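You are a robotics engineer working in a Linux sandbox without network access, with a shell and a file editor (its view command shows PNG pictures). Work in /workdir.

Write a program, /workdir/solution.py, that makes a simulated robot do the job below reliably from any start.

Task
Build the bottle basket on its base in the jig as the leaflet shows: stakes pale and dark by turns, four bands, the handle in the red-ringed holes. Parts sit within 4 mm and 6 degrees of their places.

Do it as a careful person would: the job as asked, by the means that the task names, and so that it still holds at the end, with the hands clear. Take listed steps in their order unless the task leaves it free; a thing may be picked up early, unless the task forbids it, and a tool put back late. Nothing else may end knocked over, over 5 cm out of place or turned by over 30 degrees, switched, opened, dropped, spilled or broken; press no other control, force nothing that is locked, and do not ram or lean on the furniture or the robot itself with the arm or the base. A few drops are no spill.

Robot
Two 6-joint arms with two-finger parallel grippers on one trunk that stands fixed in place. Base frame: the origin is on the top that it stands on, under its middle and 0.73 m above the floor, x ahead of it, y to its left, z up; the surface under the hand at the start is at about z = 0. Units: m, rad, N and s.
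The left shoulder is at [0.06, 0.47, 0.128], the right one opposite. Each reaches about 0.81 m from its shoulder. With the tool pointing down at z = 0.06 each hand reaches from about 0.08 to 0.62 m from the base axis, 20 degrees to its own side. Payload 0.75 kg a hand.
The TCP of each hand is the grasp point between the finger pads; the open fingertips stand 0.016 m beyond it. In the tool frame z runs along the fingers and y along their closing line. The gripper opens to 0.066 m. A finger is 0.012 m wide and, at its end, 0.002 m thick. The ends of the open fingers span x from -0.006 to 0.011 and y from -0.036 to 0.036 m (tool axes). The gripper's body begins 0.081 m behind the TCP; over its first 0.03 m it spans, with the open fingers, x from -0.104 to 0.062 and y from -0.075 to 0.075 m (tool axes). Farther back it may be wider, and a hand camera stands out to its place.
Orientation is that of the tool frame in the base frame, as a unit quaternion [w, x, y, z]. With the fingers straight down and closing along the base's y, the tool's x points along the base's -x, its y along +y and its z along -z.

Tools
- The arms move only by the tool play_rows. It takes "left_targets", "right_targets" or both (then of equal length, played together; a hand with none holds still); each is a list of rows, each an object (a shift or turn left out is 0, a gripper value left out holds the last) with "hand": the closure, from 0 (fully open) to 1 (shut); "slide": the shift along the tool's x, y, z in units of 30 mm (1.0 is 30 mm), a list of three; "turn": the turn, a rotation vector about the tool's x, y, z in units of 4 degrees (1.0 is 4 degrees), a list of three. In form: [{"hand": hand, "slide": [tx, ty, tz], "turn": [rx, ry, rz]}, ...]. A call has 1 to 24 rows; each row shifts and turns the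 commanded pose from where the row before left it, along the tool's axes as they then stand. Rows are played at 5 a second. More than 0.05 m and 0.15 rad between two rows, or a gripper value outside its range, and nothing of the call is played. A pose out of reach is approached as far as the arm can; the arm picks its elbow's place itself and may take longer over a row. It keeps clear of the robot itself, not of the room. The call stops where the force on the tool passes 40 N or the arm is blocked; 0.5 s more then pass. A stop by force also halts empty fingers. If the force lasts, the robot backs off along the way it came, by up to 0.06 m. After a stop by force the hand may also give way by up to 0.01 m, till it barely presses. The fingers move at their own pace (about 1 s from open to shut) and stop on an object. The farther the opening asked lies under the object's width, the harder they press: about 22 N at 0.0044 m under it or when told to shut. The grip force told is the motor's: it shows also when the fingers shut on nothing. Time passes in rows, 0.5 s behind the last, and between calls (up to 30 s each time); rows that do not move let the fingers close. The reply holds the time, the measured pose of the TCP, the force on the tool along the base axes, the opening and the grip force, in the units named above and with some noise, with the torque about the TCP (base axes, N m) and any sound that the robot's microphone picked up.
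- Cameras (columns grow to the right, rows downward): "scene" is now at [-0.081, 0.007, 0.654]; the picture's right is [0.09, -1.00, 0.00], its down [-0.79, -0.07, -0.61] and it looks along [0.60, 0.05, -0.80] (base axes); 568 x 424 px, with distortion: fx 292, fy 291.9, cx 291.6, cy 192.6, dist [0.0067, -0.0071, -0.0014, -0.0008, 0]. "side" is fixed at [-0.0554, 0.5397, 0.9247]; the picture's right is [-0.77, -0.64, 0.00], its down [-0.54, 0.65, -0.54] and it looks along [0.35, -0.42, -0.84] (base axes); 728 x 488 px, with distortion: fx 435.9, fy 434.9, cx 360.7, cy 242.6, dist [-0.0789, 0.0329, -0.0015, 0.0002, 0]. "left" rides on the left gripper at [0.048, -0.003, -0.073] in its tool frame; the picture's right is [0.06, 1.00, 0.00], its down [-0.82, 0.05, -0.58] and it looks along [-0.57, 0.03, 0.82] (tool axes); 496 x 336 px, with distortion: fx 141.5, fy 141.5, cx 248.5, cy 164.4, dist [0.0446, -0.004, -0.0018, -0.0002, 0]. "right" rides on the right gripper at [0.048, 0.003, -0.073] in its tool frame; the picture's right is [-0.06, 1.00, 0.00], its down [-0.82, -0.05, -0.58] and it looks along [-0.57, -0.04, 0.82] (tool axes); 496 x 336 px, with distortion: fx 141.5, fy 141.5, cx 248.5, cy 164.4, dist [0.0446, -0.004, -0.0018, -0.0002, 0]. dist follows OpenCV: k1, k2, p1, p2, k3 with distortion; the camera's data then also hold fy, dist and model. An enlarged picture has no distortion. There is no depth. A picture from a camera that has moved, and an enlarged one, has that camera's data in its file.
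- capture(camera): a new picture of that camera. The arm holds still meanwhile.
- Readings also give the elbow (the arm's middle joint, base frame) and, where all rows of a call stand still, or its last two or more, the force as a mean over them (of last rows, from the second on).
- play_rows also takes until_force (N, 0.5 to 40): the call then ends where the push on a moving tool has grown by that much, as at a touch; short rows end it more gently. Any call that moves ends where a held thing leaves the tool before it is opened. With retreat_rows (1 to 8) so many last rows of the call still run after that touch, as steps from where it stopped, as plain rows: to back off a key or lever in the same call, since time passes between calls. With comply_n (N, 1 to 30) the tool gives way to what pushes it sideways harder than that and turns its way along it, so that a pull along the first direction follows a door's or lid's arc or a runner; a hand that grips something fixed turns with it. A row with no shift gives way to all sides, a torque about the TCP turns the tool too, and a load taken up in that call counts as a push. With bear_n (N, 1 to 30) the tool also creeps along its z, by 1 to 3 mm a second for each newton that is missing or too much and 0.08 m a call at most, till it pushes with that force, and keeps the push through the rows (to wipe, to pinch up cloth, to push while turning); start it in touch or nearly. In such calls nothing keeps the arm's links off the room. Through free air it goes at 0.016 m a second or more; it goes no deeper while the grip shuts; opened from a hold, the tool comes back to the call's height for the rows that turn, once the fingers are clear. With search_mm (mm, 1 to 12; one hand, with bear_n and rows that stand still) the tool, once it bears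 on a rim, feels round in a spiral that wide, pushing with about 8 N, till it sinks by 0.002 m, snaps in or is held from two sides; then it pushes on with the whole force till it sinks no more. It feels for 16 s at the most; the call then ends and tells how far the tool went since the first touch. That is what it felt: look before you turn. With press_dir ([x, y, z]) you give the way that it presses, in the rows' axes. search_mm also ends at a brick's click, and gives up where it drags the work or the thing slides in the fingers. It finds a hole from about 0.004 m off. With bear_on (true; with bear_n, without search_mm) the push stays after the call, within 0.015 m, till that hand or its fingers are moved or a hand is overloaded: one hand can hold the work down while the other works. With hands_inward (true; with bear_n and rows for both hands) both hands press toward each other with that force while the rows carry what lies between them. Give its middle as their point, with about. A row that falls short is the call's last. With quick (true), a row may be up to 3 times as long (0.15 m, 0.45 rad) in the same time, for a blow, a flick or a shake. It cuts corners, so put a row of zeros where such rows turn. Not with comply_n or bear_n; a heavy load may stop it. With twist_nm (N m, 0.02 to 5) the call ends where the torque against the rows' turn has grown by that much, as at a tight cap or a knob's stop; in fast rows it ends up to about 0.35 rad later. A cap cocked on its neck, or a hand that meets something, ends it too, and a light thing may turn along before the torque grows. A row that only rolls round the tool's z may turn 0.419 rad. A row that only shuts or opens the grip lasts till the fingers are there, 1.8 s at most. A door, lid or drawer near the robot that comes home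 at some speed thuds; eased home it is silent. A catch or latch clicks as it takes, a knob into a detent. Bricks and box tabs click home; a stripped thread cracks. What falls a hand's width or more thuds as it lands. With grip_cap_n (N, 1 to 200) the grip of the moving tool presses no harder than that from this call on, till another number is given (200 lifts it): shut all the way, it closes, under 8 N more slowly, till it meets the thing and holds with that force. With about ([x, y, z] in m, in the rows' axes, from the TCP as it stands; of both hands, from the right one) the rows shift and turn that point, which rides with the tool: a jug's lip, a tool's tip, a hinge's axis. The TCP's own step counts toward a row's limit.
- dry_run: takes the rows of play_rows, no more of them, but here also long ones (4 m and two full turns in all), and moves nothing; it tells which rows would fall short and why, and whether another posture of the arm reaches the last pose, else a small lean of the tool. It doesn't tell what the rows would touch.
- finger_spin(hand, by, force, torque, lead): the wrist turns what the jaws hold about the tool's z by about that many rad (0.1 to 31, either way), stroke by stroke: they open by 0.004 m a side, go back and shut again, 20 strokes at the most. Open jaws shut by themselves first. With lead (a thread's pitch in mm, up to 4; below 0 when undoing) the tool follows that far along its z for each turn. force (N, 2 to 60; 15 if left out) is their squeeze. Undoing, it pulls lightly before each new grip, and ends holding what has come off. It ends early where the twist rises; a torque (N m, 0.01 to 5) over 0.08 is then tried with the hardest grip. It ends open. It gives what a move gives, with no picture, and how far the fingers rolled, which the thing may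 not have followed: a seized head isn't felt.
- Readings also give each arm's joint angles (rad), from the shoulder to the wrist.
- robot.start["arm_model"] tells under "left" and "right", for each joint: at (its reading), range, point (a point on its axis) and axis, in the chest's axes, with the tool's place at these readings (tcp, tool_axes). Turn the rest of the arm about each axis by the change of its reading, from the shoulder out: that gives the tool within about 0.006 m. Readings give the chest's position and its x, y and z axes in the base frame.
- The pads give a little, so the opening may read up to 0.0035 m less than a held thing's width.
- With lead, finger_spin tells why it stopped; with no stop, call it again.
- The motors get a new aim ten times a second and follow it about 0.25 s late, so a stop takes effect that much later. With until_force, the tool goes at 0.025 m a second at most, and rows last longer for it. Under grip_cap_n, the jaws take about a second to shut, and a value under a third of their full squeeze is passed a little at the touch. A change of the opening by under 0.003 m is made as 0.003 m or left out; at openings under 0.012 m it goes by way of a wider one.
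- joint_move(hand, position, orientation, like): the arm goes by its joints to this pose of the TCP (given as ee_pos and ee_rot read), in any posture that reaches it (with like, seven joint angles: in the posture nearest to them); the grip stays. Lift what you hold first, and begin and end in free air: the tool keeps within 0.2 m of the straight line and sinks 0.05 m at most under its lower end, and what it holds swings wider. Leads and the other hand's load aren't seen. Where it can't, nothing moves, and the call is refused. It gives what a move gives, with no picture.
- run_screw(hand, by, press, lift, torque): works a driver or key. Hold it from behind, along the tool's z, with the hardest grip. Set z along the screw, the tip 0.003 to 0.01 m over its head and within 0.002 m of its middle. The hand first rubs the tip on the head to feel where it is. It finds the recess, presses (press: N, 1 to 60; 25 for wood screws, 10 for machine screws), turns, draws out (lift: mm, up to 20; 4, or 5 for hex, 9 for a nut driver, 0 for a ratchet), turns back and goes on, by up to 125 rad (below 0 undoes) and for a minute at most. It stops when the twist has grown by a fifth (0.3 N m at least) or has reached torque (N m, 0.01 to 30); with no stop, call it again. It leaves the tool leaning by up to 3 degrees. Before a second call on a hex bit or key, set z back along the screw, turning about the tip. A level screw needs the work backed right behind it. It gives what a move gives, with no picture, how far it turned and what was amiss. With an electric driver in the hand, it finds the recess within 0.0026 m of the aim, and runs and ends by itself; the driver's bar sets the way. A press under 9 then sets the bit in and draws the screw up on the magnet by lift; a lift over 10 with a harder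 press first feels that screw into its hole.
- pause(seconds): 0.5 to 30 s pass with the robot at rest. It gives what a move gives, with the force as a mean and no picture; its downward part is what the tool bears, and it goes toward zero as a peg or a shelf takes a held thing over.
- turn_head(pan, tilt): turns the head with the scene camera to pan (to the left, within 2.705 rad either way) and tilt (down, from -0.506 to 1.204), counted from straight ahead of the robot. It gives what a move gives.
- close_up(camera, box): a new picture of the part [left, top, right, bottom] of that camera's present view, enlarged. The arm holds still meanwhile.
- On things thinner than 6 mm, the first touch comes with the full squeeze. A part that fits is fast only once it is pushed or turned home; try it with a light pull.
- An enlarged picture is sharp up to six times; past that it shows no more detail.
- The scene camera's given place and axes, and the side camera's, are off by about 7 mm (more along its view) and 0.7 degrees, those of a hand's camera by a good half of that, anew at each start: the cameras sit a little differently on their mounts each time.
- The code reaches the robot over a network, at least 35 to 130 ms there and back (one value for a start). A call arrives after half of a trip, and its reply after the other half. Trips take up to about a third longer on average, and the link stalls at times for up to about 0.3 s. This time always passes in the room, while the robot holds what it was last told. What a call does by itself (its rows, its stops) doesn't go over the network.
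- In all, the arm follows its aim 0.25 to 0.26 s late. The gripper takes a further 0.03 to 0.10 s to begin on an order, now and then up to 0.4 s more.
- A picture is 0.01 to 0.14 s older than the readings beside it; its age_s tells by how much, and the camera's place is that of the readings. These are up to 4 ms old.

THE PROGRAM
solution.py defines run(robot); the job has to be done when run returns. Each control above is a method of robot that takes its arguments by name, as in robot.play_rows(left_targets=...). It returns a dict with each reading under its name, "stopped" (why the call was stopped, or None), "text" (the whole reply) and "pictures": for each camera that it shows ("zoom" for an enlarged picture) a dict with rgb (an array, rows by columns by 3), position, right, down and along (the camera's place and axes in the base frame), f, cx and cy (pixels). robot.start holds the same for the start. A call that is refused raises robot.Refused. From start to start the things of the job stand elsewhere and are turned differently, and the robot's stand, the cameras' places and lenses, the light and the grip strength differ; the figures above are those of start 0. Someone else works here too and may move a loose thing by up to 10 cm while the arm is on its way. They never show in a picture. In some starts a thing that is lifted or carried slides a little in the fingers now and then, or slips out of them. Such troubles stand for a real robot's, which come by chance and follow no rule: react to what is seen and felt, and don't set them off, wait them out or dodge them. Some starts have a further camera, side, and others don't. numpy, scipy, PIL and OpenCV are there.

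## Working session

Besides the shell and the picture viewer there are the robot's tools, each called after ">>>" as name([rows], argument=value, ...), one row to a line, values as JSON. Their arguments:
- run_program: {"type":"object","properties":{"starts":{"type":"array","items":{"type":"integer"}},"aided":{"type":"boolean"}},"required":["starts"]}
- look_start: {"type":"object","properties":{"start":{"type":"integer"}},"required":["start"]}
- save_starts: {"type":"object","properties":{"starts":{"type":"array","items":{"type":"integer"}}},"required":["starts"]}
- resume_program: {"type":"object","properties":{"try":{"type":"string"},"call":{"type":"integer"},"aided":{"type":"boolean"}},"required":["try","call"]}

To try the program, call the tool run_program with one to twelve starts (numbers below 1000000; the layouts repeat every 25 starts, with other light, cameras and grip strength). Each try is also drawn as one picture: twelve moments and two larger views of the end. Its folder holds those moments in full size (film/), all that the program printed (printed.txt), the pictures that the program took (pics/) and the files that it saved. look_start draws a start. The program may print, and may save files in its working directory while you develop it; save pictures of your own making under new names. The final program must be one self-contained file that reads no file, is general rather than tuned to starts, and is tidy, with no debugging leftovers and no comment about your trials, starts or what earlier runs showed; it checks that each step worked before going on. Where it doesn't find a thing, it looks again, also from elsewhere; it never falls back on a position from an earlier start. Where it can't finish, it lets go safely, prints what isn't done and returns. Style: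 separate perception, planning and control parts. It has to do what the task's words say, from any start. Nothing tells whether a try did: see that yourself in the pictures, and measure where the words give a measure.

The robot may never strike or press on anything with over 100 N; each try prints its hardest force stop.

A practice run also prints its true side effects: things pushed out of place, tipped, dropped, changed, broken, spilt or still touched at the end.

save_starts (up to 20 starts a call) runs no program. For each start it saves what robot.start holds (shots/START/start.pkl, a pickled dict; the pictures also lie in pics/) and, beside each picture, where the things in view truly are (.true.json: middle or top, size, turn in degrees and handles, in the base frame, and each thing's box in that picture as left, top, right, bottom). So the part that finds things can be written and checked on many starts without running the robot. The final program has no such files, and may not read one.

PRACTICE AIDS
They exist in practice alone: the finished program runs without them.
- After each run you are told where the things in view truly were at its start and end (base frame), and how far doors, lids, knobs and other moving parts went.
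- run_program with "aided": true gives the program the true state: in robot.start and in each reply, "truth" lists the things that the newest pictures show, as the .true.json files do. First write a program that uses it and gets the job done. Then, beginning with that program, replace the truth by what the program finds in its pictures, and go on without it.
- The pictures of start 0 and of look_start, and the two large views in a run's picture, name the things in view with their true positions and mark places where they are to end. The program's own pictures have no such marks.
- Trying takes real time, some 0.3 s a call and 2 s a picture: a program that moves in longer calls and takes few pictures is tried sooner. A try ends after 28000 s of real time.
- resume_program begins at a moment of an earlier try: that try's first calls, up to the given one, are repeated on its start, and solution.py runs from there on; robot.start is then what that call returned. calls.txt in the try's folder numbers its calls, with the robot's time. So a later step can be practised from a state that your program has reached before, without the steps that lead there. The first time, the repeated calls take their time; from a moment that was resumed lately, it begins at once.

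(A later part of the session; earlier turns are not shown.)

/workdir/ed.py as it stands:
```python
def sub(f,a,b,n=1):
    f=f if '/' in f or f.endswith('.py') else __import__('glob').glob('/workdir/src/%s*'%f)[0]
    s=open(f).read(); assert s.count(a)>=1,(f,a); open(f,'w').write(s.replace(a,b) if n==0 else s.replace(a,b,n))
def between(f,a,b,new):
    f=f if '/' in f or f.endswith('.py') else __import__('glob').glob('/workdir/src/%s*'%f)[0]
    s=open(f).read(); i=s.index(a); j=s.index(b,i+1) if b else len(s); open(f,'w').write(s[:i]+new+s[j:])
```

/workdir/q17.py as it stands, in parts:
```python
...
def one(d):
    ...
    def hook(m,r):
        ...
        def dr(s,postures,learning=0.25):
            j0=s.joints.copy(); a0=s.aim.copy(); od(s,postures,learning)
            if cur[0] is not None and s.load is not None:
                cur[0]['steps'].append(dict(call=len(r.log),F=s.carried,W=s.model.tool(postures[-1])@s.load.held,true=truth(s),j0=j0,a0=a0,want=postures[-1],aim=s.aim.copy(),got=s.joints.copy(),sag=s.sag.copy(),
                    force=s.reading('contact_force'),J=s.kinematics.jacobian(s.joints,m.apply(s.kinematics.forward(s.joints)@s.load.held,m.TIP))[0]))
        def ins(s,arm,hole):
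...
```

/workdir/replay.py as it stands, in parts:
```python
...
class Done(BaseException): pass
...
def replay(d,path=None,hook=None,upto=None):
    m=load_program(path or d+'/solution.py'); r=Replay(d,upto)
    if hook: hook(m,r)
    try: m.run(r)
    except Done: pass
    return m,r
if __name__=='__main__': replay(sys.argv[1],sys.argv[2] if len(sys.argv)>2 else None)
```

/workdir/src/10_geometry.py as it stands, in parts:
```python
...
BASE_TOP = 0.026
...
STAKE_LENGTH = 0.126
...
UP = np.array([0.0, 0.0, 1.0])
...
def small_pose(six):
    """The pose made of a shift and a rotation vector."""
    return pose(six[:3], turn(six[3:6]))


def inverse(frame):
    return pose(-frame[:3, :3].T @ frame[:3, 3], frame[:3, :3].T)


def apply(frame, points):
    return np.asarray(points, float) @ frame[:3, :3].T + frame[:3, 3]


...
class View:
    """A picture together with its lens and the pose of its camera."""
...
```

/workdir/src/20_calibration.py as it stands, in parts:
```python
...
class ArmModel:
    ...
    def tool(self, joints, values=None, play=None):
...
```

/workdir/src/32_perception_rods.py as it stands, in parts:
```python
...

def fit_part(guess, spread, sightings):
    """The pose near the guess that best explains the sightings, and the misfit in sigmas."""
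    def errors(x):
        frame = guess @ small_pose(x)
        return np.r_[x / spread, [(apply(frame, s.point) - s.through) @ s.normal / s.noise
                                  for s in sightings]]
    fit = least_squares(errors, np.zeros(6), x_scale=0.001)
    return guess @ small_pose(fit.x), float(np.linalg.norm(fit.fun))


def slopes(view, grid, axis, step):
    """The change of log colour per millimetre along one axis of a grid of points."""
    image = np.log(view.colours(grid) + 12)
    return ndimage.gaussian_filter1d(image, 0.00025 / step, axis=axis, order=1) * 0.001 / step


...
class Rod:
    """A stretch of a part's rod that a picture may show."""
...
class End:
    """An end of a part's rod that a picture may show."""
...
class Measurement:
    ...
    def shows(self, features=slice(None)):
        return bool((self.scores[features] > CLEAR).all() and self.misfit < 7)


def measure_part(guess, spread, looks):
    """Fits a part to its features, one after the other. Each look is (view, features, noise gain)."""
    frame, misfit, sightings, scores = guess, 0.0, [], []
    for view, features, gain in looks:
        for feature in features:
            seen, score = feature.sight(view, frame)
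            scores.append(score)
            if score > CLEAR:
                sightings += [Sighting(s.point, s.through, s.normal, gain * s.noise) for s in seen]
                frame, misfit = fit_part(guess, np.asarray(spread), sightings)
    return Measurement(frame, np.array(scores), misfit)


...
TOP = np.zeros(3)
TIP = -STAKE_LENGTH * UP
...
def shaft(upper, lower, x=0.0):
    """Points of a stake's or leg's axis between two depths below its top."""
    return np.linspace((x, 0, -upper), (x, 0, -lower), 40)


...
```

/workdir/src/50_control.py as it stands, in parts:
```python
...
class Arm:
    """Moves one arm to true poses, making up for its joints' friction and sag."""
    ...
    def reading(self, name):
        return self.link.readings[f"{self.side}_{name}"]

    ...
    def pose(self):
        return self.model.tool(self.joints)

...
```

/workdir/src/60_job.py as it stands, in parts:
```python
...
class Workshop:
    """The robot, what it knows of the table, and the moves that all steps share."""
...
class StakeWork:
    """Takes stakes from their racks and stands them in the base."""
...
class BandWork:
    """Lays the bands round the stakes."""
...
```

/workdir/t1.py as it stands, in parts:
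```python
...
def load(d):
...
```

```bash
cd /workdir && cat > nt.sh <<'E'
# sh nt.sh run from count width
sed -E -e 's/racked \[[^]]*\] \[[^]]*\] [0-9.]* op [0-9.]* //' -e 's/\([0-9]+ [0-9.]+\) //g' -e 's/held \[[-0-9.]+ [-0-9.]+ [-0-9.]+ ([-0-9.]+ [-0-9.]+ [-0-9.]+)\] \[[-0-9.]+ [-0-9.]+ [-0-9.]+\] [0-9.]+ /h[\1] /g' -e 's/AGAIN //g' -e 's/ \[0\.[0-9]+\]//' runs/$1/notes.txt | grep -A${3:-30} -m1 "$2" | cut -c1-${4:-230}
E
sh nt.sh 033_start41 "dark 14" 28;  sh nt.sh 033_start29 "dark 14" 32
```

```text
80 dark 14 h[2.1 0.1 0.2] h[2.0 0.3 0.3] lu 110 [-1.2 -0.2 7.5] [-0.6 -0.4 0.5] [-1.3 0.1 -5.4] [-1.9 0.0 -9.2] slid [-0.5] 
117 dark 12 h[1.3 0.2 -0.4] lu 139 [-1.3 -0.2 5.4] [-0.5 -0.1 -4.0] [-0.9 -0.2 -8.3] slid [-0.2] 
145 dark 2 h[2.6 -0.1 0.1] h[2.6 -0.3 -0.1] lu 175 [-1.9 0.7 7.7] [0.7 -0.1 -0.6] [3.4 -0.6 -0.8] back [-2.8 -0.5 -1.0] MISS
    h[3.6 0.5 0.1] h[3.6 0.4 0.2] lu 195 [-1.3 -0.5 7.5] [-0.6 -0.4 -2.4] [-0.8 -0.1 -7.2] slid [-0.1] 
201 dark 10 h[3.3 -0.0 -0.6] h[3.2 0.1 -0.3] lu 226 [-1.9 0.7 3.4] [1.7 0.2 -0.6] [6.1 -0.3 -1.3] back [-3.4 -0.7 -1.2] MISS
    h[3.2 0.7 -0.0] h[4.0 0.5 -0.4] lu 246 [-2.2 -0.3 3.1] [1.8 0.2 -1.7] [4.1 0.2 -1.8] back [-4.0 0.9 -1.8] MISS
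    h[4.7 -0.6 0.4] h[4.8 -0.5 0.2] lu 266 [-2.6 0.6 6.4] [-1.2 -0.7 -2.0] [2.0 -0.9 -2.3] back [-3.0 -1.1 -2.1] MISS
    h[3.3 0.4 -0.1] h[3.2 0.3 0.3] lu 281 [-2.2 -0.2 5.1] [-0.8 -0.1 -2.1] [2.2 -0.2 -2.1] back [-2.3 -0.1 -2.3] MISS
    h[3.5 -0.5 -0.3] h[3.4 -0.3 -0.1] lu 296 [-2.1 0.2 4.3] [0.0 0.6 -2.9] [3.4 0.3 -3.0] back [-5.7 0.6 -3.3] MISS
    h[5.9 0.3 -0.5] h[6.0 0.2 -0.5] lu 311 [-2.3 -0.8 5.5] [-1.0 -0.6 -4.2] [2.6 -0.5 -4.1] back [-5.2 -1.1 -4.3] MISS
    h[5.3 -0.7 -0.2] h[5.3 -0.6 0.1] lu 326 [-1.7 -0.4 8.7] [-1.7 0.1 -4.4] [0.9 -1.1 -4.7] [4.1 -1.2 -6.3] back [-5.2 -0.3 -6.6] MISS
    h[6.9 0.7 0.7] h[7.2 0.6 0.5] lu 352 [-2.5 0.0 4.8] [-1.3 0.1 -2.9] [-0.4 0.4 -6.4] slid [0.68] 
358 dark 4 h[1.6 0.5 -0.0] lu 380 [-1.7 -0.6 7.6] [2.0 -0.3 -1.0] [5.5 -0.3 -1.2] back [-1.8 -0.4 -1.3] MISS
    h[2.9 -0.2 0.2] h[3.0 0.0 0.1] lu 395 [-1.7 -0.9 3.7] [0.4 0.5 -1.2] [3.9 0.8 -1.4] back [-3.7 1.0 -1.6] MISS
    h[4.1 -0.5 -0.1] h[4.5 -0.3 0.1] lu 415 [-1.8 -0.1 5.8] [1.0 -0.4 -1.8] [3.2 -0.6 -1.8] back [-3.5 0.1 -1.8] MISS
    h[4.5 0.0 -0.5] h[4.7 -0.0 -0.4] lu 430 [-1.4 0.2 4.1] [-0.3 -0.6 -2.7] [2.8 -0.3 -2.9] back [-2.7 0.5 -2.8] MISS
    h[4.7 -0.2 -0.2] h[4.5 -0.0 -0.1] lu 445 [-1.1 0.3 7.7] [1.2 1.9 -3.3] [2.4 1.8 -3.2] back [-4.4 1.7 -3.6] MISS
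    h[5.9 0.6 -0.4] h[5.8 0.5 -0.6] lu 470 [-1.9 -1.0 6.5] [-2.3 -0.8 -4.6] [1.1 -0.5 -4.6] [5.2 -0.8 -5.5] back [-6.1 -2.9 -5.9] MISS
    h[7.1 -0.1 0.4] h[7.2 -0.3 0.6] lu 486 [-1.6 0.3 5.7] [-3.1 0.4 -4.9] [0.0 0.4 -5.5] [2.7 0.7 -6.6] back [-7.9 1.6 -7.3] MISS
    h[4.2 0.0 0.3] h[4.1 -0.1 0.4] lu 517 [-1.3 0.4 6.9] [-2.1 -1.7 -5.5] [-1.6 -1.7 -6.9] slid [0.58] 
523 dark 6 h[1.7 0.4 0.0] lu 545 [-2.2 -0.8 3.5] [-1.4 -0.4 -4.7] [-2.0 -0.2 -9.7] slid [-0.0] 
tops 12[0.9 -3.9]

554 dark 10 TROUBLE 554 no dark stake is left in the rack

554 dark 10 TROUBLE 554 no dark stake is left in the rack

554 dark 10 
83 dark 14 h[2.1 -0.5 -1.2] h[1.8 -0.6 -0.8] lu 118 [-2.8 -0.3 0.9] [0.5 0.5 -0.8] [3.1 -0.1 -1.1] back [-4.4 0.4 -1.1] MISS
    h[-0.2 0.1 0.1] lu 130 [-1.7 -0.5 4.7] [-1.2 -0.9 -1.1] [-0.7 -0.5 -5.3] [-2.8 -0.6 -10.0] slid [-0.4] 
137 dark 12 h[2.7 -0.1 -0.6] h[2.7 -0.3 -0.8] lu 167 [-1.5 0.7 6.5] [-1.7 0.9 -0.0] [0.5 0.5 -0.2] back [-4.3 -0.2 -0.1] MISS
    h[-1.8 0.6 0.5] lu 179 [-1.3 -0.6 5.8] [-0.7 -0.4 -1.2] [-1.3 -0.6 -7.0] slid [0.58] 
185 dark 2 h[1.2 -0.1 -0.0] lu 207 [-2.3 0.1 3.0] [-0.8 -0.9 -2.5] [-0.5 -0.6 -5.4] [-1.2 -0.2 -9.1] slid [-0.2] 
214 dark 10 h[3.2 0.5 -0.5] h[2.7 0.4 -0.3] lu 239 [-2.4 -0.2 5.6] [-0.0 0.3 0.5] [-0.6 -0.1 -7.0] slid [-0.3] 
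245 dark 4 h[2.3 0.2 -0.4] h[2.4 0.4 -0.6] lu 285 [-1.4 -0.5 6.8] [-0.7 0.2 -0.8] [-0.7 1.0 -5.0] [-0.9 0.7 -9.2] slid [0.60] 
292 dark 6 h[2.5 -0.2 -0.2] h[2.6 -0.1 0.0] lu 322 [-1.3 -0.3 5.3] [0.9 0.0 -0.7] [4.7 0.6 -1.2] back [-4.1 0.7 -1.1] MISS
    h[4.2 0.3 0.0] h[4.5 0.4 0.1] lu 342 [-2.1 0.3 8.3] [-0.6 0.7 -1.0] [3.7 0.6 -1.3] back [-3.5 0.8 -1.4] MISS
    h[3.4 -0.4 -0.1] h[3.4 -0.3 -0.3] lu 372 [-1.9 0.6 6.3] [-0.8 0.0 -0.3] [-1.8 -0.7 -6.3] slid [-0.1] 
tops 4[-5.7 -3.6]
rack pale [-3.0 -4.0 0.0] 0.58

383 pale 9 h[0.8 -0.5 0.3] lu 405 [-1.5 -0.7 5.6] [-1.5 -0.7 -1.2] [-1.3 -0.4 -6.7] slid [-0.1] 
411 pale 11 h[1.5 -0.6 -0.0] lu 443 [-2.0 2.0 4.9] [-0.5 0.6 -4.1] [-1.1 -0.4 -8.1] slid [0.63] 
449 pale 7 h[2.1 -0.1 0.1] h[2.3 -0.2 0.2] lu 484 [-1.0 1.4 7.0] [2.4 1.2 -0.9] [4.8 0.4 -1.1] back [-5.7 1.1 -9.8] MISS
    h[8.5 -0.5 -0.6] h[8.8 -0.5 -0.5] lu 514 [-1.1 0.3 6.5] [-1.9 0.3 -3.7] [-1.8 -0.2 -8.5] slid [-0.5] 
520 pale 13 h[3.9 -0.2 -0.1] h[3.8 -0.4 -0.1] lu 550 [-2.5 0.3 6.9] [1.6 0.8 -0.3] [5.0 0.7 -0.7] back [-3.1 -1.1 -0.8] MISS
    h[5.4 0.4 0.1] h[5.2 0.2 0.2] lu 585 [-2.8 0.0 3.6] [0.7 1.0 -1.2] [4.5 0.7 -1.4] back [-2.9 -0.7 -1.6] MISS
    h[4.1 0.1 0.2] h[4.0 0.0 0.4] lu 600 [-2.5 -0.9 4.9] [-0.1 0.9 -1.7] [3.8 1.5 -2.0] back [-4.3 0.0 -2.1] MISS
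    h[6.7 0.2 -0.3] h[6.5 0.1 -0.2] lu 615 [-2.1 -0.6 6.6] [-2.7 -0.2 -2.9] [2.5 0.6 -3.4] back [-5.1 0.4 -3.5] MISS
    h[6.4 -0.2 -0.2] h[6.2 -0.3 0.1] lu 630 [-1.8 0.2 4.9] [-1.9 0.3 -3.1] [1.5 0.7 -4.3] back [-5.1 1.0 -4.3] MISS
    h[5.3 0.3 -0.1] h[5.4 0.3 -0.3] lu 645 [-1.2 0.2 5.3] [-2.5 -1.0 -3.1] [0.7 -0.7 -5.5] [2.7 -1.1 -7.6] back [-7.4 -3.6 -6.9] MISS
    h[0.4 0.1 2.1] h[0.5 0.1 2.3] lu 666 [-2.6 -0.2 5.2] [-0.0 0.3 -1.1] [-0.4 0.9 -4.6] [2.2 1.3 -5.6] back [-5.5 0.6 -5.8] MISS
    h[3.5 0.0 -0.4] h[3.4 0.0 -0.2] lu 687 [-1.9 -0.1 3.7] [-2.0 0.0 -4.1] [-1.6 -0.2 -6.2] slid [-0.5] 
693 pale 5 h[2.7 -0.2 -0.3] h[2.7 -0.1 -0.1] lu 718 [-1.6 -0.6 3.0] [-1.2 0.8 -5.3] [-1.4 0.7 -10.2] slid [-0.5] 
724 pale 15 h[1.0 -1.0 -0.3] lu 746 [-2.1 0.4 4.9] [-0.2 0.6 -2.8] [-0.9 1.6 -8.8] slid [-0.2] 
752 pale 3 h[0.2 -0.7 -0.4] lu 774 [-1.2 0.9 5.2] [-1.2 0.6 -4.1] [-1.9 0.3 -9.6] slid [0.60] 
780 pale 1 h[1.9 -0.6 -0.2] lu 807 [-2.2 -0.7 3.5] [-0.7 0.5 -4.0] [-1.1 0.4 -8.5] slid [0.59] 
tops 4[-6.0 -1.8] 14[-0.9 5.1] 1[-8.4 -0.6] 7[3.6 1.8] 11[-3.6 6.9] 15[-1.8 6.0]

815 pale 13 TROUBLE 815 no pale stake is left in the rack
```

```bash
cd /workdir && cat > q30.py <<'E'
import sys,io,contextlib
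from replay import *
def one(d):
    out=[]
    def hook(m,r):
        om=m.StakeWork.measure_racked; ol=m.Arm.look; oh=m.StakeWork.measure_held; os_=m.Workshop.sight_holes; oi=m.StakeWork.insert; od=m.Arm.drive; op=m.Arm.pass_edge; opi=m.Arm.pinch
        def truth(s,F):
            c=m.apply(F,m.TIP/2); t=[x for x in s.link.readings.get('truth',[]) if 'stake' in x['name']]
            return min(t,key=lambda p:np.linalg.norm(p['centre']-c)) if t else None
        def look(s,*a,**k): r.view=ol(s,*a,**k); return r.view
        def sh(s,*a,**k): r.view=os_(s,*a,**k); return r.view
        def ins(s,arm,hole): out.append(dict(kind='new',hole=hole,side=arm.side,held=arm.load.held.copy(),middle=arm.model.middle.copy(),call=len(r.log))); oi(s,arm,hole)
        def mh(s,arm):
            x=oh(s,arm); out.append(dict(kind='meas',call=len(r.log),pic=r.view.picture,cam=r.view.frame,guess=arm.carried,seen=x,tool=arm.pose,truth=truth(arm,arm.carried))); return x
        def dr(s,postures,learning=0.25):
            od(s,postures,learning)
            if s.load is not None and 'stake' in s.load.name: out.append(dict(kind='step',call=len(r.log),F=s.carried,tool=s.pose,W=s.model.tool(postures[-1])@s.load.held,truth=truth(s,s.carried),free=np.any(learning),force=s.reading('contact_force')))
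        def stop(s): raise Done()
        m.Arm.look=look; m.BandWork.set_next=stop; m.StakeWork.measure_held=mh; m.Workshop.sight_holes=sh; m.StakeWork.insert=ins; m.Arm.drive=dr
    with contextlib.redirect_stdout(io.StringIO()): replay(d,hook=hook)
    pickle.dump(out,open('v/st_%s.pkl'%d.split('/')[-1],'wb')); return len(out)
if __name__=='__main__':
    from multiprocessing import Pool
    print(Pool(2).map(one,sys.argv[1:],1))
E
time OMP_NUM_THREADS=1 OPENBLAS_NUM_THREADS=1 python3 q30.py runs/033_start*
cat > q31.py <<'E'
from lib import *
f=lambda v:' '.join('%5.1f'%(x*1e3) for x in np.ravel(v))
D=pickle.load(open('v/st_%s.pkl'%sys.argv[1],'rb'))
for i,d in enumerate(D):
    if not int(sys.argv[2])<d['call']<int(sys.argv[3]): continue
    if d['kind']=='new': H0=d['held']; print('new',d['side'],'lean %.0f'%np.degrees(np.arccos(-H0[2,2])))
    if d['kind']=='meas' and d['seen'] is not None and D[i+1]['kind']=='step' and (i+2>=len(D) or D[i+2]['kind']!='meas'):
        ze=[]
        for s in D[i+1:]:
            if s['kind']!='step' or not s['free']: break
            ze.append(np.mean(s['truth']['foot_top_z'])-apply(s['F'],TIP/2)[2])
        contact=[apply(s['F'],TIP)[2]-BASE_TOP for s in D[i+1:i+1+len(ze)+3] if s['kind']=='step' and not s['free']]
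        H=inverse(d['tool'])@d['seen']; est=apply(inverse(H0)@H,[TOP,TIP])-[TOP,TIP]
        # true pose: same rays, true height
        eye=d['cam'][:3,3]; a,b=apply(d['seen'],[TOP,TIP]); z=np.mean(ze)
        sol=least_squares(lambda k:[np.linalg.norm(k[0]*(a-eye)-k[1]*(b-eye))-STAKE_LENGTH,((k[0]*(a-eye)+k[1]*(b-eye))/2+eye-(a+b)/2)[2]-z],[1,1]).x
        tr=apply(inverse(d['tool']@H0),[eye+sol[0]*(a-eye),eye+sol[1]*(b-eye)])-[TOP,TIP]
        print(d['call'],'est top',f(est[0,[0,2]]),'tip',f(est[1,[0,2]]),'| zerr',f(z),'| true top',f(tr[0,[0,2]]),'tip',f(tr[1,[0,2]]),'| push z',f(contact))
E
python3 q31.py 033_start41 0 560
```

```text
[485, 392, 392, 462, 348, 388]
new right lean 28
100 est top   0.1   0.3 tip   2.0   0.3 | zerr  -0.3 | true top   0.9  -0.1 tip   2.1  -0.1 | push z   0.5  -5.4  -9.3
new right lean 25
134 est top  -0.0  -0.4 tip   1.3  -0.4 | zerr   0.7 | true top  -1.3   0.2 tip   1.0   0.2 | push z  -4.0  -8.3
new right lean 25
165 est top   0.2  -0.1 tip   2.6  -0.1 | zerr   0.6 | true top  -1.0   0.5 tip   2.3   0.5 | push z  -0.6  -0.7  -1.0
185 est top   0.4   0.1 tip   6.2   0.2 | zerr   0.9 | true top  -1.4   0.9 tip   5.7   1.1 | push z  -2.4  -7.2
new right lean 25
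221 est top   0.1  -0.3 tip   3.2  -0.3 | zerr   0.6 | true top  -1.0   0.3 tip   2.9   0.4 | push z  -0.6  -1.2  -1.2
236 est top   0.4  -0.7 tip   7.2  -0.5 | zerr   1.7 | true top  -2.7   0.8 tip   6.4   1.1 | push z  -1.7  -1.7  -1.8
256 est top   0.7  -0.5 tip  11.9  -0.0 | zerr   1.8 | true top  -2.3   1.0 tip  11.0   1.7 | push z  -2.0  -2.2  -2.1
276 est top   0.8  -0.3 tip  15.1   0.5 | zerr   2.2 | true top  -2.8   1.5 tip  14.0   2.6 | push z  -2.1  -2.1  -2.3
291 est top   1.0  -0.4 tip  18.5   0.8 | zerr   2.7 | true top  -3.2   1.7 tip  17.0   3.4 | push z  -2.9  -2.9  -3.3
306 est top   1.4  -1.0 tip  24.5   1.1 | zerr   4.1 | true top  -4.8   2.1 tip  22.1   5.0 | push z  -4.2  -4.1  -4.3
321 est top   1.7  -0.9 tip  29.6   2.2 | zerr   4.5 | true top  -4.6   2.3 tip  27.0   6.3 | push z  -4.4  -4.7  -6.2
337 est top   2.0  -0.5 tip  36.5   4.3 | zerr   6.4 | true top  -6.8   3.8 tip  32.5  10.1 | push z  -2.9  -6.4
new right lean 25
375 est top   0.1  -0.1 tip   1.6  -0.0 | zerr   0.7 | true top  -1.1   0.6 tip   1.3   0.6 | push z  -1.0  -1.0  -1.3
390 est top   0.3   0.1 tip   4.6   0.1 | zerr   1.1 | true top  -1.7   1.1 tip   4.1   1.2 | push z  -1.2  -1.4  -1.6
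405 est top   0.7   0.1 tip   9.1   0.4 | zerr   1.8 | true top  -2.5   1.7 tip   8.2   2.2 | push z  -1.8  -1.7  -1.8
425 est top   0.8  -0.4 tip  13.9   0.3 | zerr   2.5 | true top  -3.3   1.7 tip  12.6   2.7 | push z  -2.7  -2.8  -2.8
440 est top   1.0  -0.5 tip  18.3   0.7 | zerr   3.2 | true top  -4.1   2.1 tip  16.6   3.8 | push z  -3.3  -3.2  -3.6
455 est top   1.3  -1.2 tip  24.1   0.9 | zerr   4.4 | true top  -5.2   2.2 tip  21.6   5.1 | push z  -4.6  -4.5  -5.3
481 est top   1.7  -0.7 tip  31.1   2.7 | zerr   5.7 | true top  -6.2   3.3 tip  27.7   8.0 | push z  -4.9  -5.5  -6.5
497 est top   1.9  -0.4 tip  34.9   4.0 | zerr   7.1 | true top  -7.6   4.4 tip  30.7  10.4 | push z  -5.5  -6.9
new right lean 25
540 est top   0.2   0.0 tip   1.7   0.0 | zerr   0.6 | true top  -0.9   0.6 tip   1.5   0.6 | push z  -4.7  -9.7
real	2m29.629s
user	4m22.215s
sys	0m9.014s
```

```bash
cd /workdir && python3 - <<'E'
from ed import *
between('32','def fit_part(guess','\n\ndef slopes','''def fit_part(guess, spread, pivot, sightings):
    """The pose near the guess that best explains the sightings, and the misfit in sigmas.

    The spread tells how far the part may be shifted and turned about the pivot, in its own frame.
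    """
    def frame(x):
        return guess @ pose(pivot) @ small_pose(x) @ pose(-pivot)

    def errors(x):
        moved = frame(x)
        return np.r_[x / spread, [(apply(moved, s.point) - s.through) @ s.normal / s.noise for s in sightings]]

    fit = least_squares(errors, np.zeros(6), x_scale=0.001)
    return frame(fit.x), float(np.linalg.norm(fit.fun))
''')
sub('32','def measure_part(guess, spread, looks):','def measure_part(guess, spread, looks, pivot=np.zeros(3)):')
sub('32','fit_part(guess, np.asarray(spread), sightings)','fit_part(guess, np.asarray(spread), pivot, sightings)')
E
cat > q32.py <<'E'
from lib import *
from multiprocessing import Pool
features = [End(TOP, UP, (0.008, 0.002)), Rod(shaft(0.07, 0.11), (0.004, 0.006)), End(TIP, -UP, (0.016, 0.0006))]
V=[(0.002,0.004,0.0),(0.001,0.004,-0.022),(0.002,0.004,-0.022),(0.001,0.0015,-0.022),(0.001,0.004,-0.026)]
def one(f):
    D=pickle.load(open(f,'rb')); out=[]
    for i,d in enumerate(D):
        if d['kind']=='new': H=[d['held']]*len(V); n=0; side=d['side']; H0=d['held']
        if d['kind']=='meas' and d['seen'] is not None:
            v=View(d['pic'],d['cam']); G=inverse(d['tool'])@d['guess']
            for k,(sx,sz,p) in enumerate(V):
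                h=H[k].copy(); h[1,3]=G[1,3]
                s=measure_part(d['tool']@h,(sx,0.001,sz,0.02,0.05,0.001),[(v,features,1)],p*UP)
                if s.shows() and D[i+1]['kind']=='step' and (i+2>=len(D) or D[i+2]['kind']!='meas'): H[k]=inverse(d['tool'])@s.frame
            if D[i+1]['kind']=='step' and (i+2>=len(D) or D[i+2]['kind']!='meas'):
                S=list(itertools.takewhile(lambda s:s['kind']=='step' and s['free'],D[i+1:]))
                out.append((f[-6:-4],side,n,[np.mean([np.mean(s['truth']['foot_top_z'])-apply(s['tool']@h,TIP/2)[2] for s in S])*1e3 for h in H])); n+=1
    return out
R=[r for o in Pool(2).map(one,sorted(glob.glob('v/st_033*.pkl'))) for r in o]
np.set_printoptions(precision=2)
for n in (0,1,2,3):
    z=np.array([r[3] for r in R if min(r[2],3)==n]); print(n,len(z),'mean',z.mean(0),'sd',z.std(0),'max',np.abs(z).max(0))
for key in sorted({r[:2] for r in R}):
    z=np.array([r[3] for r in R if r[:2]==key and r[2]==0]); print(key,z.mean(0),z.std(0))
E
OMP_NUM_THREADS=1 python3 q32.py
```

```text
0 76 mean [0.38 0.19 0.24 0.2  0.15] sd [0.32 0.34 0.32 0.32 0.34] max [1.21 1.03 0.88 0.89 0.98]
1 31 mean [ 0.6   0.06  0.25  0.12 -0.04] sd [0.59 0.39 0.44 0.38 0.39] max [2.13 1.42 1.44 1.17 1.39]
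2 11 mean [1.23 0.23 0.58 0.36 0.05] sd [0.59 0.3  0.29 0.31 0.32] max [1.78 0.84 1.04 1.   0.63]
3 21 mean [ 3.68  0.1   1.39  0.67 -0.47] sd [1.8  0.41 0.81 0.6  0.47] max [7.07 1.19 3.13 2.07 1.24]
('29', 'left') [0.48 0.27 0.33 0.28 0.23] [0.27 0.35 0.32 0.34 0.37]
('29', 'right') [0.42 0.22 0.22 0.18 0.17] [0.33 0.31 0.36 0.33 0.32]
('30', 'left') [0.36 0.26 0.28 0.26 0.24] [0.31 0.35 0.32 0.32 0.37]
('30', 'right') [ 0.16 -0.06  0.01 -0.04 -0.1 ] [0.19 0.23 0.2  0.2  0.23]
('36', 'left') [0.44 0.22 0.26 0.21 0.18] [0.42 0.44 0.38 0.41 0.44]
('36', 'right') [0.37 0.2  0.25 0.21 0.17] [0.26 0.24 0.24 0.23 0.24]
('37', 'left') [0.23 0.11 0.16 0.16 0.09] [0.28 0.33 0.29 0.28 0.34]
('37', 'right') [0.52 0.17 0.27 0.16 0.1 ] [0.25 0.31 0.28 0.3  0.33]
('41', 'right') [0.46 0.22 0.3  0.24 0.17] [0.36 0.36 0.37 0.34 0.37]
('42', 'left') [0.26 0.17 0.2  0.21 0.15] [0.28 0.25 0.25 0.24 0.25]
('42', 'right') [0.51 0.25 0.32 0.24 0.2 ] [0.26 0.3  0.28 0.29 0.31]
```

```bash
cd /workdir && cat > q33.py <<'E'
from lib import *
f=lambda v:' '.join('%5.1f'%(x*1e3) for x in np.ravel(v))
rows=[]
for fn in sorted(glob.glob('v/st_%s*.pkl'%sys.argv[1])):
    D=pickle.load(open(fn,'rb'))
    for i,d in enumerate(D):
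        if d['kind']=='new': hole=d['hole']; n=0; side=d['side']
        if d['kind']=='meas' and d['seen'] is not None and D[i+1]['kind']=='step' and (i+2>=len(D) or D[i+2]['kind']!='meas'):
            S=list(itertools.takewhile(lambda s:s['kind']=='step' and s['free'],D[i+1:]))
            P=list(itertools.takewhile(lambda s:s['kind']=='step' and not s['free'],D[i+1+len(S):]))
            if not P: continue
            ax=P[0]['W'][:3,:3]; err=lambda s:(s['truth']['centre']-apply(s['F'],TIP/2))@ax
            e0=np.mean([err(s) for s in S[-5:]],0); rel=lambda s:(apply(s['F'],TIP)-hole)@ax
            ok=min(s['truth']['foot_top_z'][0] for s in P[:2])<0.0235
            land=np.mean([rel(s)+(err(s)-e0)*(1/0.394,1,1) for s in P[:2]],0)
            if n<2: rows.append((ok,side[0],fn[-6:-4],P[0]['call'],n,rel(S[-1]),rel(P[0]),land,np.hypot(*(hole-(0.06,0.47 if side=='left' else -0.47,0))[:2])))
            n+=1
for r in rows:
    if not r[0]: print(*r[1:5],'r %.2f'%r[8],'hov',f(r[5]),'| s1',f(r[6]),'| land',f(r[7][:2]))
I=[r for r in rows if r[0]]
for k in (5,6,7): print(np.mean([r[k] for r in I],0)*1e3,np.std([r[k] for r in I],0)*1e3)
print(len(I),len(rows),[(s,np.mean([r[0] for r in rows if r[1]==s])) for s in 'lr'])
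E
python3 q33.py 033
```

```text
r 29 119 0 r 0.67 hov  -2.8  -0.3   1.6 | s1   0.5   0.5  -0.1 | land  -1.8   0.2
r 29 168 0 r 0.64 hov  -1.5   0.7   7.2 | s1  -1.7   0.9   0.7 | land  -1.0   0.8
r 29 323 0 r 0.55 hov  -1.3  -0.3   6.0 | s1   0.9   0.0   0.0 | land  -1.4   0.3
r 29 343 1 r 0.55 hov  -2.1   0.3   9.0 | s1  -0.5   0.7  -0.3 | land  -2.8   0.5
l 29 485 0 r 0.54 hov  -1.0   1.4   7.7 | s1   2.4   1.2  -0.2 | land  -0.8   1.4
l 29 551 0 r 0.53 hov  -2.5   0.3   7.6 | s1   1.6   0.8   0.4 | land  -1.6   0.7
l 29 586 1 r 0.53 hov  -2.8   0.0   4.4 | s1   0.7   1.0  -0.5 | land  -1.8   0.4
r 30 134 0 r 0.64 hov  -2.1  -0.8   8.2 | s1  -0.9   0.2   0.3 | land  -3.7   0.1
r 30 182 0 r 0.62 hov  -2.6  -0.3   4.7 | s1  -1.8  -0.3   0.9 | land  -2.9  -0.3
r 30 194 1 r 0.62 hov  -2.2  -0.4   3.8 | s1  -1.9  -0.6   0.3 | land  -2.3  -0.4
r 30 261 0 r 0.59 hov  -2.0  -0.2   7.2 | s1  -1.7   0.3   0.2 | land  -3.4  -0.1
r 30 304 0 r 0.58 hov  -2.1  -0.4   5.7 | s1  -1.1  -0.7   0.9 | land  -3.8  -0.8
r 30 351 0 r 0.55 hov  -1.9   0.5   7.8 | s1  -0.8   1.1   0.5 | land  -2.5   0.9
l 30 444 0 r 0.55 hov  -2.4   1.2   5.8 | s1  -0.1   0.4   0.1 | land  -4.1   0.9
l 30 579 0 r 0.49 hov  -1.4  -0.2   8.6 | s1   1.2  -0.2  -0.2 | land  -3.0  -0.4
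l 30 591 1 r 0.49 hov  -1.9  -0.3   6.8 | s1  -1.6  -0.4  -0.3 | land  -2.3  -0.8
r 36 157 0 r 0.63 hov  -2.0   1.0   6.6 | s1  -2.3   1.3   0.5 | land  -2.8   1.0
l 36 432 0 r 0.54 hov  -1.7   0.5   7.1 | s1  -0.3  -0.2  -0.8 | land  -2.0   0.4
l 36 488 0 r 0.52 hov  -1.9   0.7   5.8 | s1   0.1   0.5   0.0 | land  -2.0   0.4
l 36 539 0 r 0.50 hov  -2.3  -1.3   6.0 | s1  -1.0  -0.8   0.4 | land  -1.3  -0.9
l 36 669 0 r 0.45 hov  -2.4  -0.6   4.3 | s1   5.4  -0.8   0.4 | land  -1.8  -0.6
l 36 693 1 r 0.45 hov  -3.0   0.1   3.6 | s1   3.6  -0.5   0.3 | land  -3.5  -0.3
r 37 202 0 r 0.63 hov  -1.4   0.2   7.3 | s1  -0.9   0.0  -0.0 | land  -2.7  -0.2
r 37 214 1 r 0.63 hov  -1.9  -0.5   9.1 | s1  -1.0  -0.8  -0.2 | land  -3.4  -0.5
r 37 383 0 r 0.60 hov  -2.2   0.0   5.9 | s1   1.2   0.1   0.6 | land  -2.6  -0.1
l 37 542 0 r 0.54 hov  -2.0   1.7   4.9 | s1   0.9   1.3   0.3 | land  -1.6   1.4
l 37 554 1 r 0.54 hov  -1.7   1.5   5.7 | s1   0.6   1.5   0.2 | land  -2.5   1.2
l 37 732 0 r 0.45 hov  -1.2   0.9   5.4 | s1   2.8   1.1   0.6 | land  -0.4   1.8
r 41 176 0 r 0.51 hov  -1.9   0.6   8.4 | s1   0.7  -0.1   0.1 | land  -1.6  -0.6
r 41 227 0 r 0.48 hov  -1.9   0.7   4.1 | s1   1.7   0.2   0.1 | land  -2.7   0.2
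r 41 247 1 r 0.48 hov  -2.2  -0.3   3.8 | s1   1.8   0.2  -1.0 | land  -3.5   0.1
r 41 381 0 r 0.47 hov  -1.8  -0.5   8.3 | s1   2.0  -0.3  -0.3 | land  -2.1  -0.6
r 41 396 1 r 0.47 hov  -1.6  -0.9   4.4 | s1   0.4   0.5  -0.5 | land  -2.1   0.6
r 42 138 0 r 0.64 hov  -2.5   0.7   3.1 | s1  -1.4   0.0   0.6 | land  -1.9   0.4
r 42 181 0 r 0.63 hov  -2.5   0.1   3.3 | s1  -0.9  -0.2   0.6 | land  -2.4   0.1
r 42 203 1 r 0.63 hov  -1.5   0.1   3.5 | s1  -1.4   0.5   0.4 | land  -1.1   0.2
r 42 251 0 r 0.60 hov  -2.7   0.4   4.6 | s1  -1.0   0.6   0.1 | land  -1.1   0.8
r 42 308 0 r 0.59 hov  -1.3  -0.5   6.3 | s1  -1.1   0.2   0.0 | land  -2.8  -0.1
r 42 328 1 r 0.59 hov  -1.5  -0.5   8.2 | s1  -1.9   0.7  -0.5 | land  -2.6   0.4
l 42 438 0 r 0.56 hov  -2.4   0.2   6.5 | s1   0.7   0.1   0.0 | land  -2.2   0.7
l 42 509 0 r 0.54 hov  -1.8   0.6   3.9 | s1  -0.0  -0.7   0.0 | land  -1.3  -0.7
l 42 613 0 r 0.48 hov  -2.1   0.3   4.3 | s1   1.2   0.1   0.7 | land  -2.7   0.3
[-1.8155  0.0855  5.8698] [0.4367 0.6721 1.2751]
[-0.911   0.0375 -2.0751] [0.6285 0.5416 1.7869]
[-0.3225 -0.0309 -4.4506] [0.7286 0.4854 1.5344]
65 107 [('l', np.float64(0.6792452830188679)), ('r', np.float64(0.5370370370370371))]
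```

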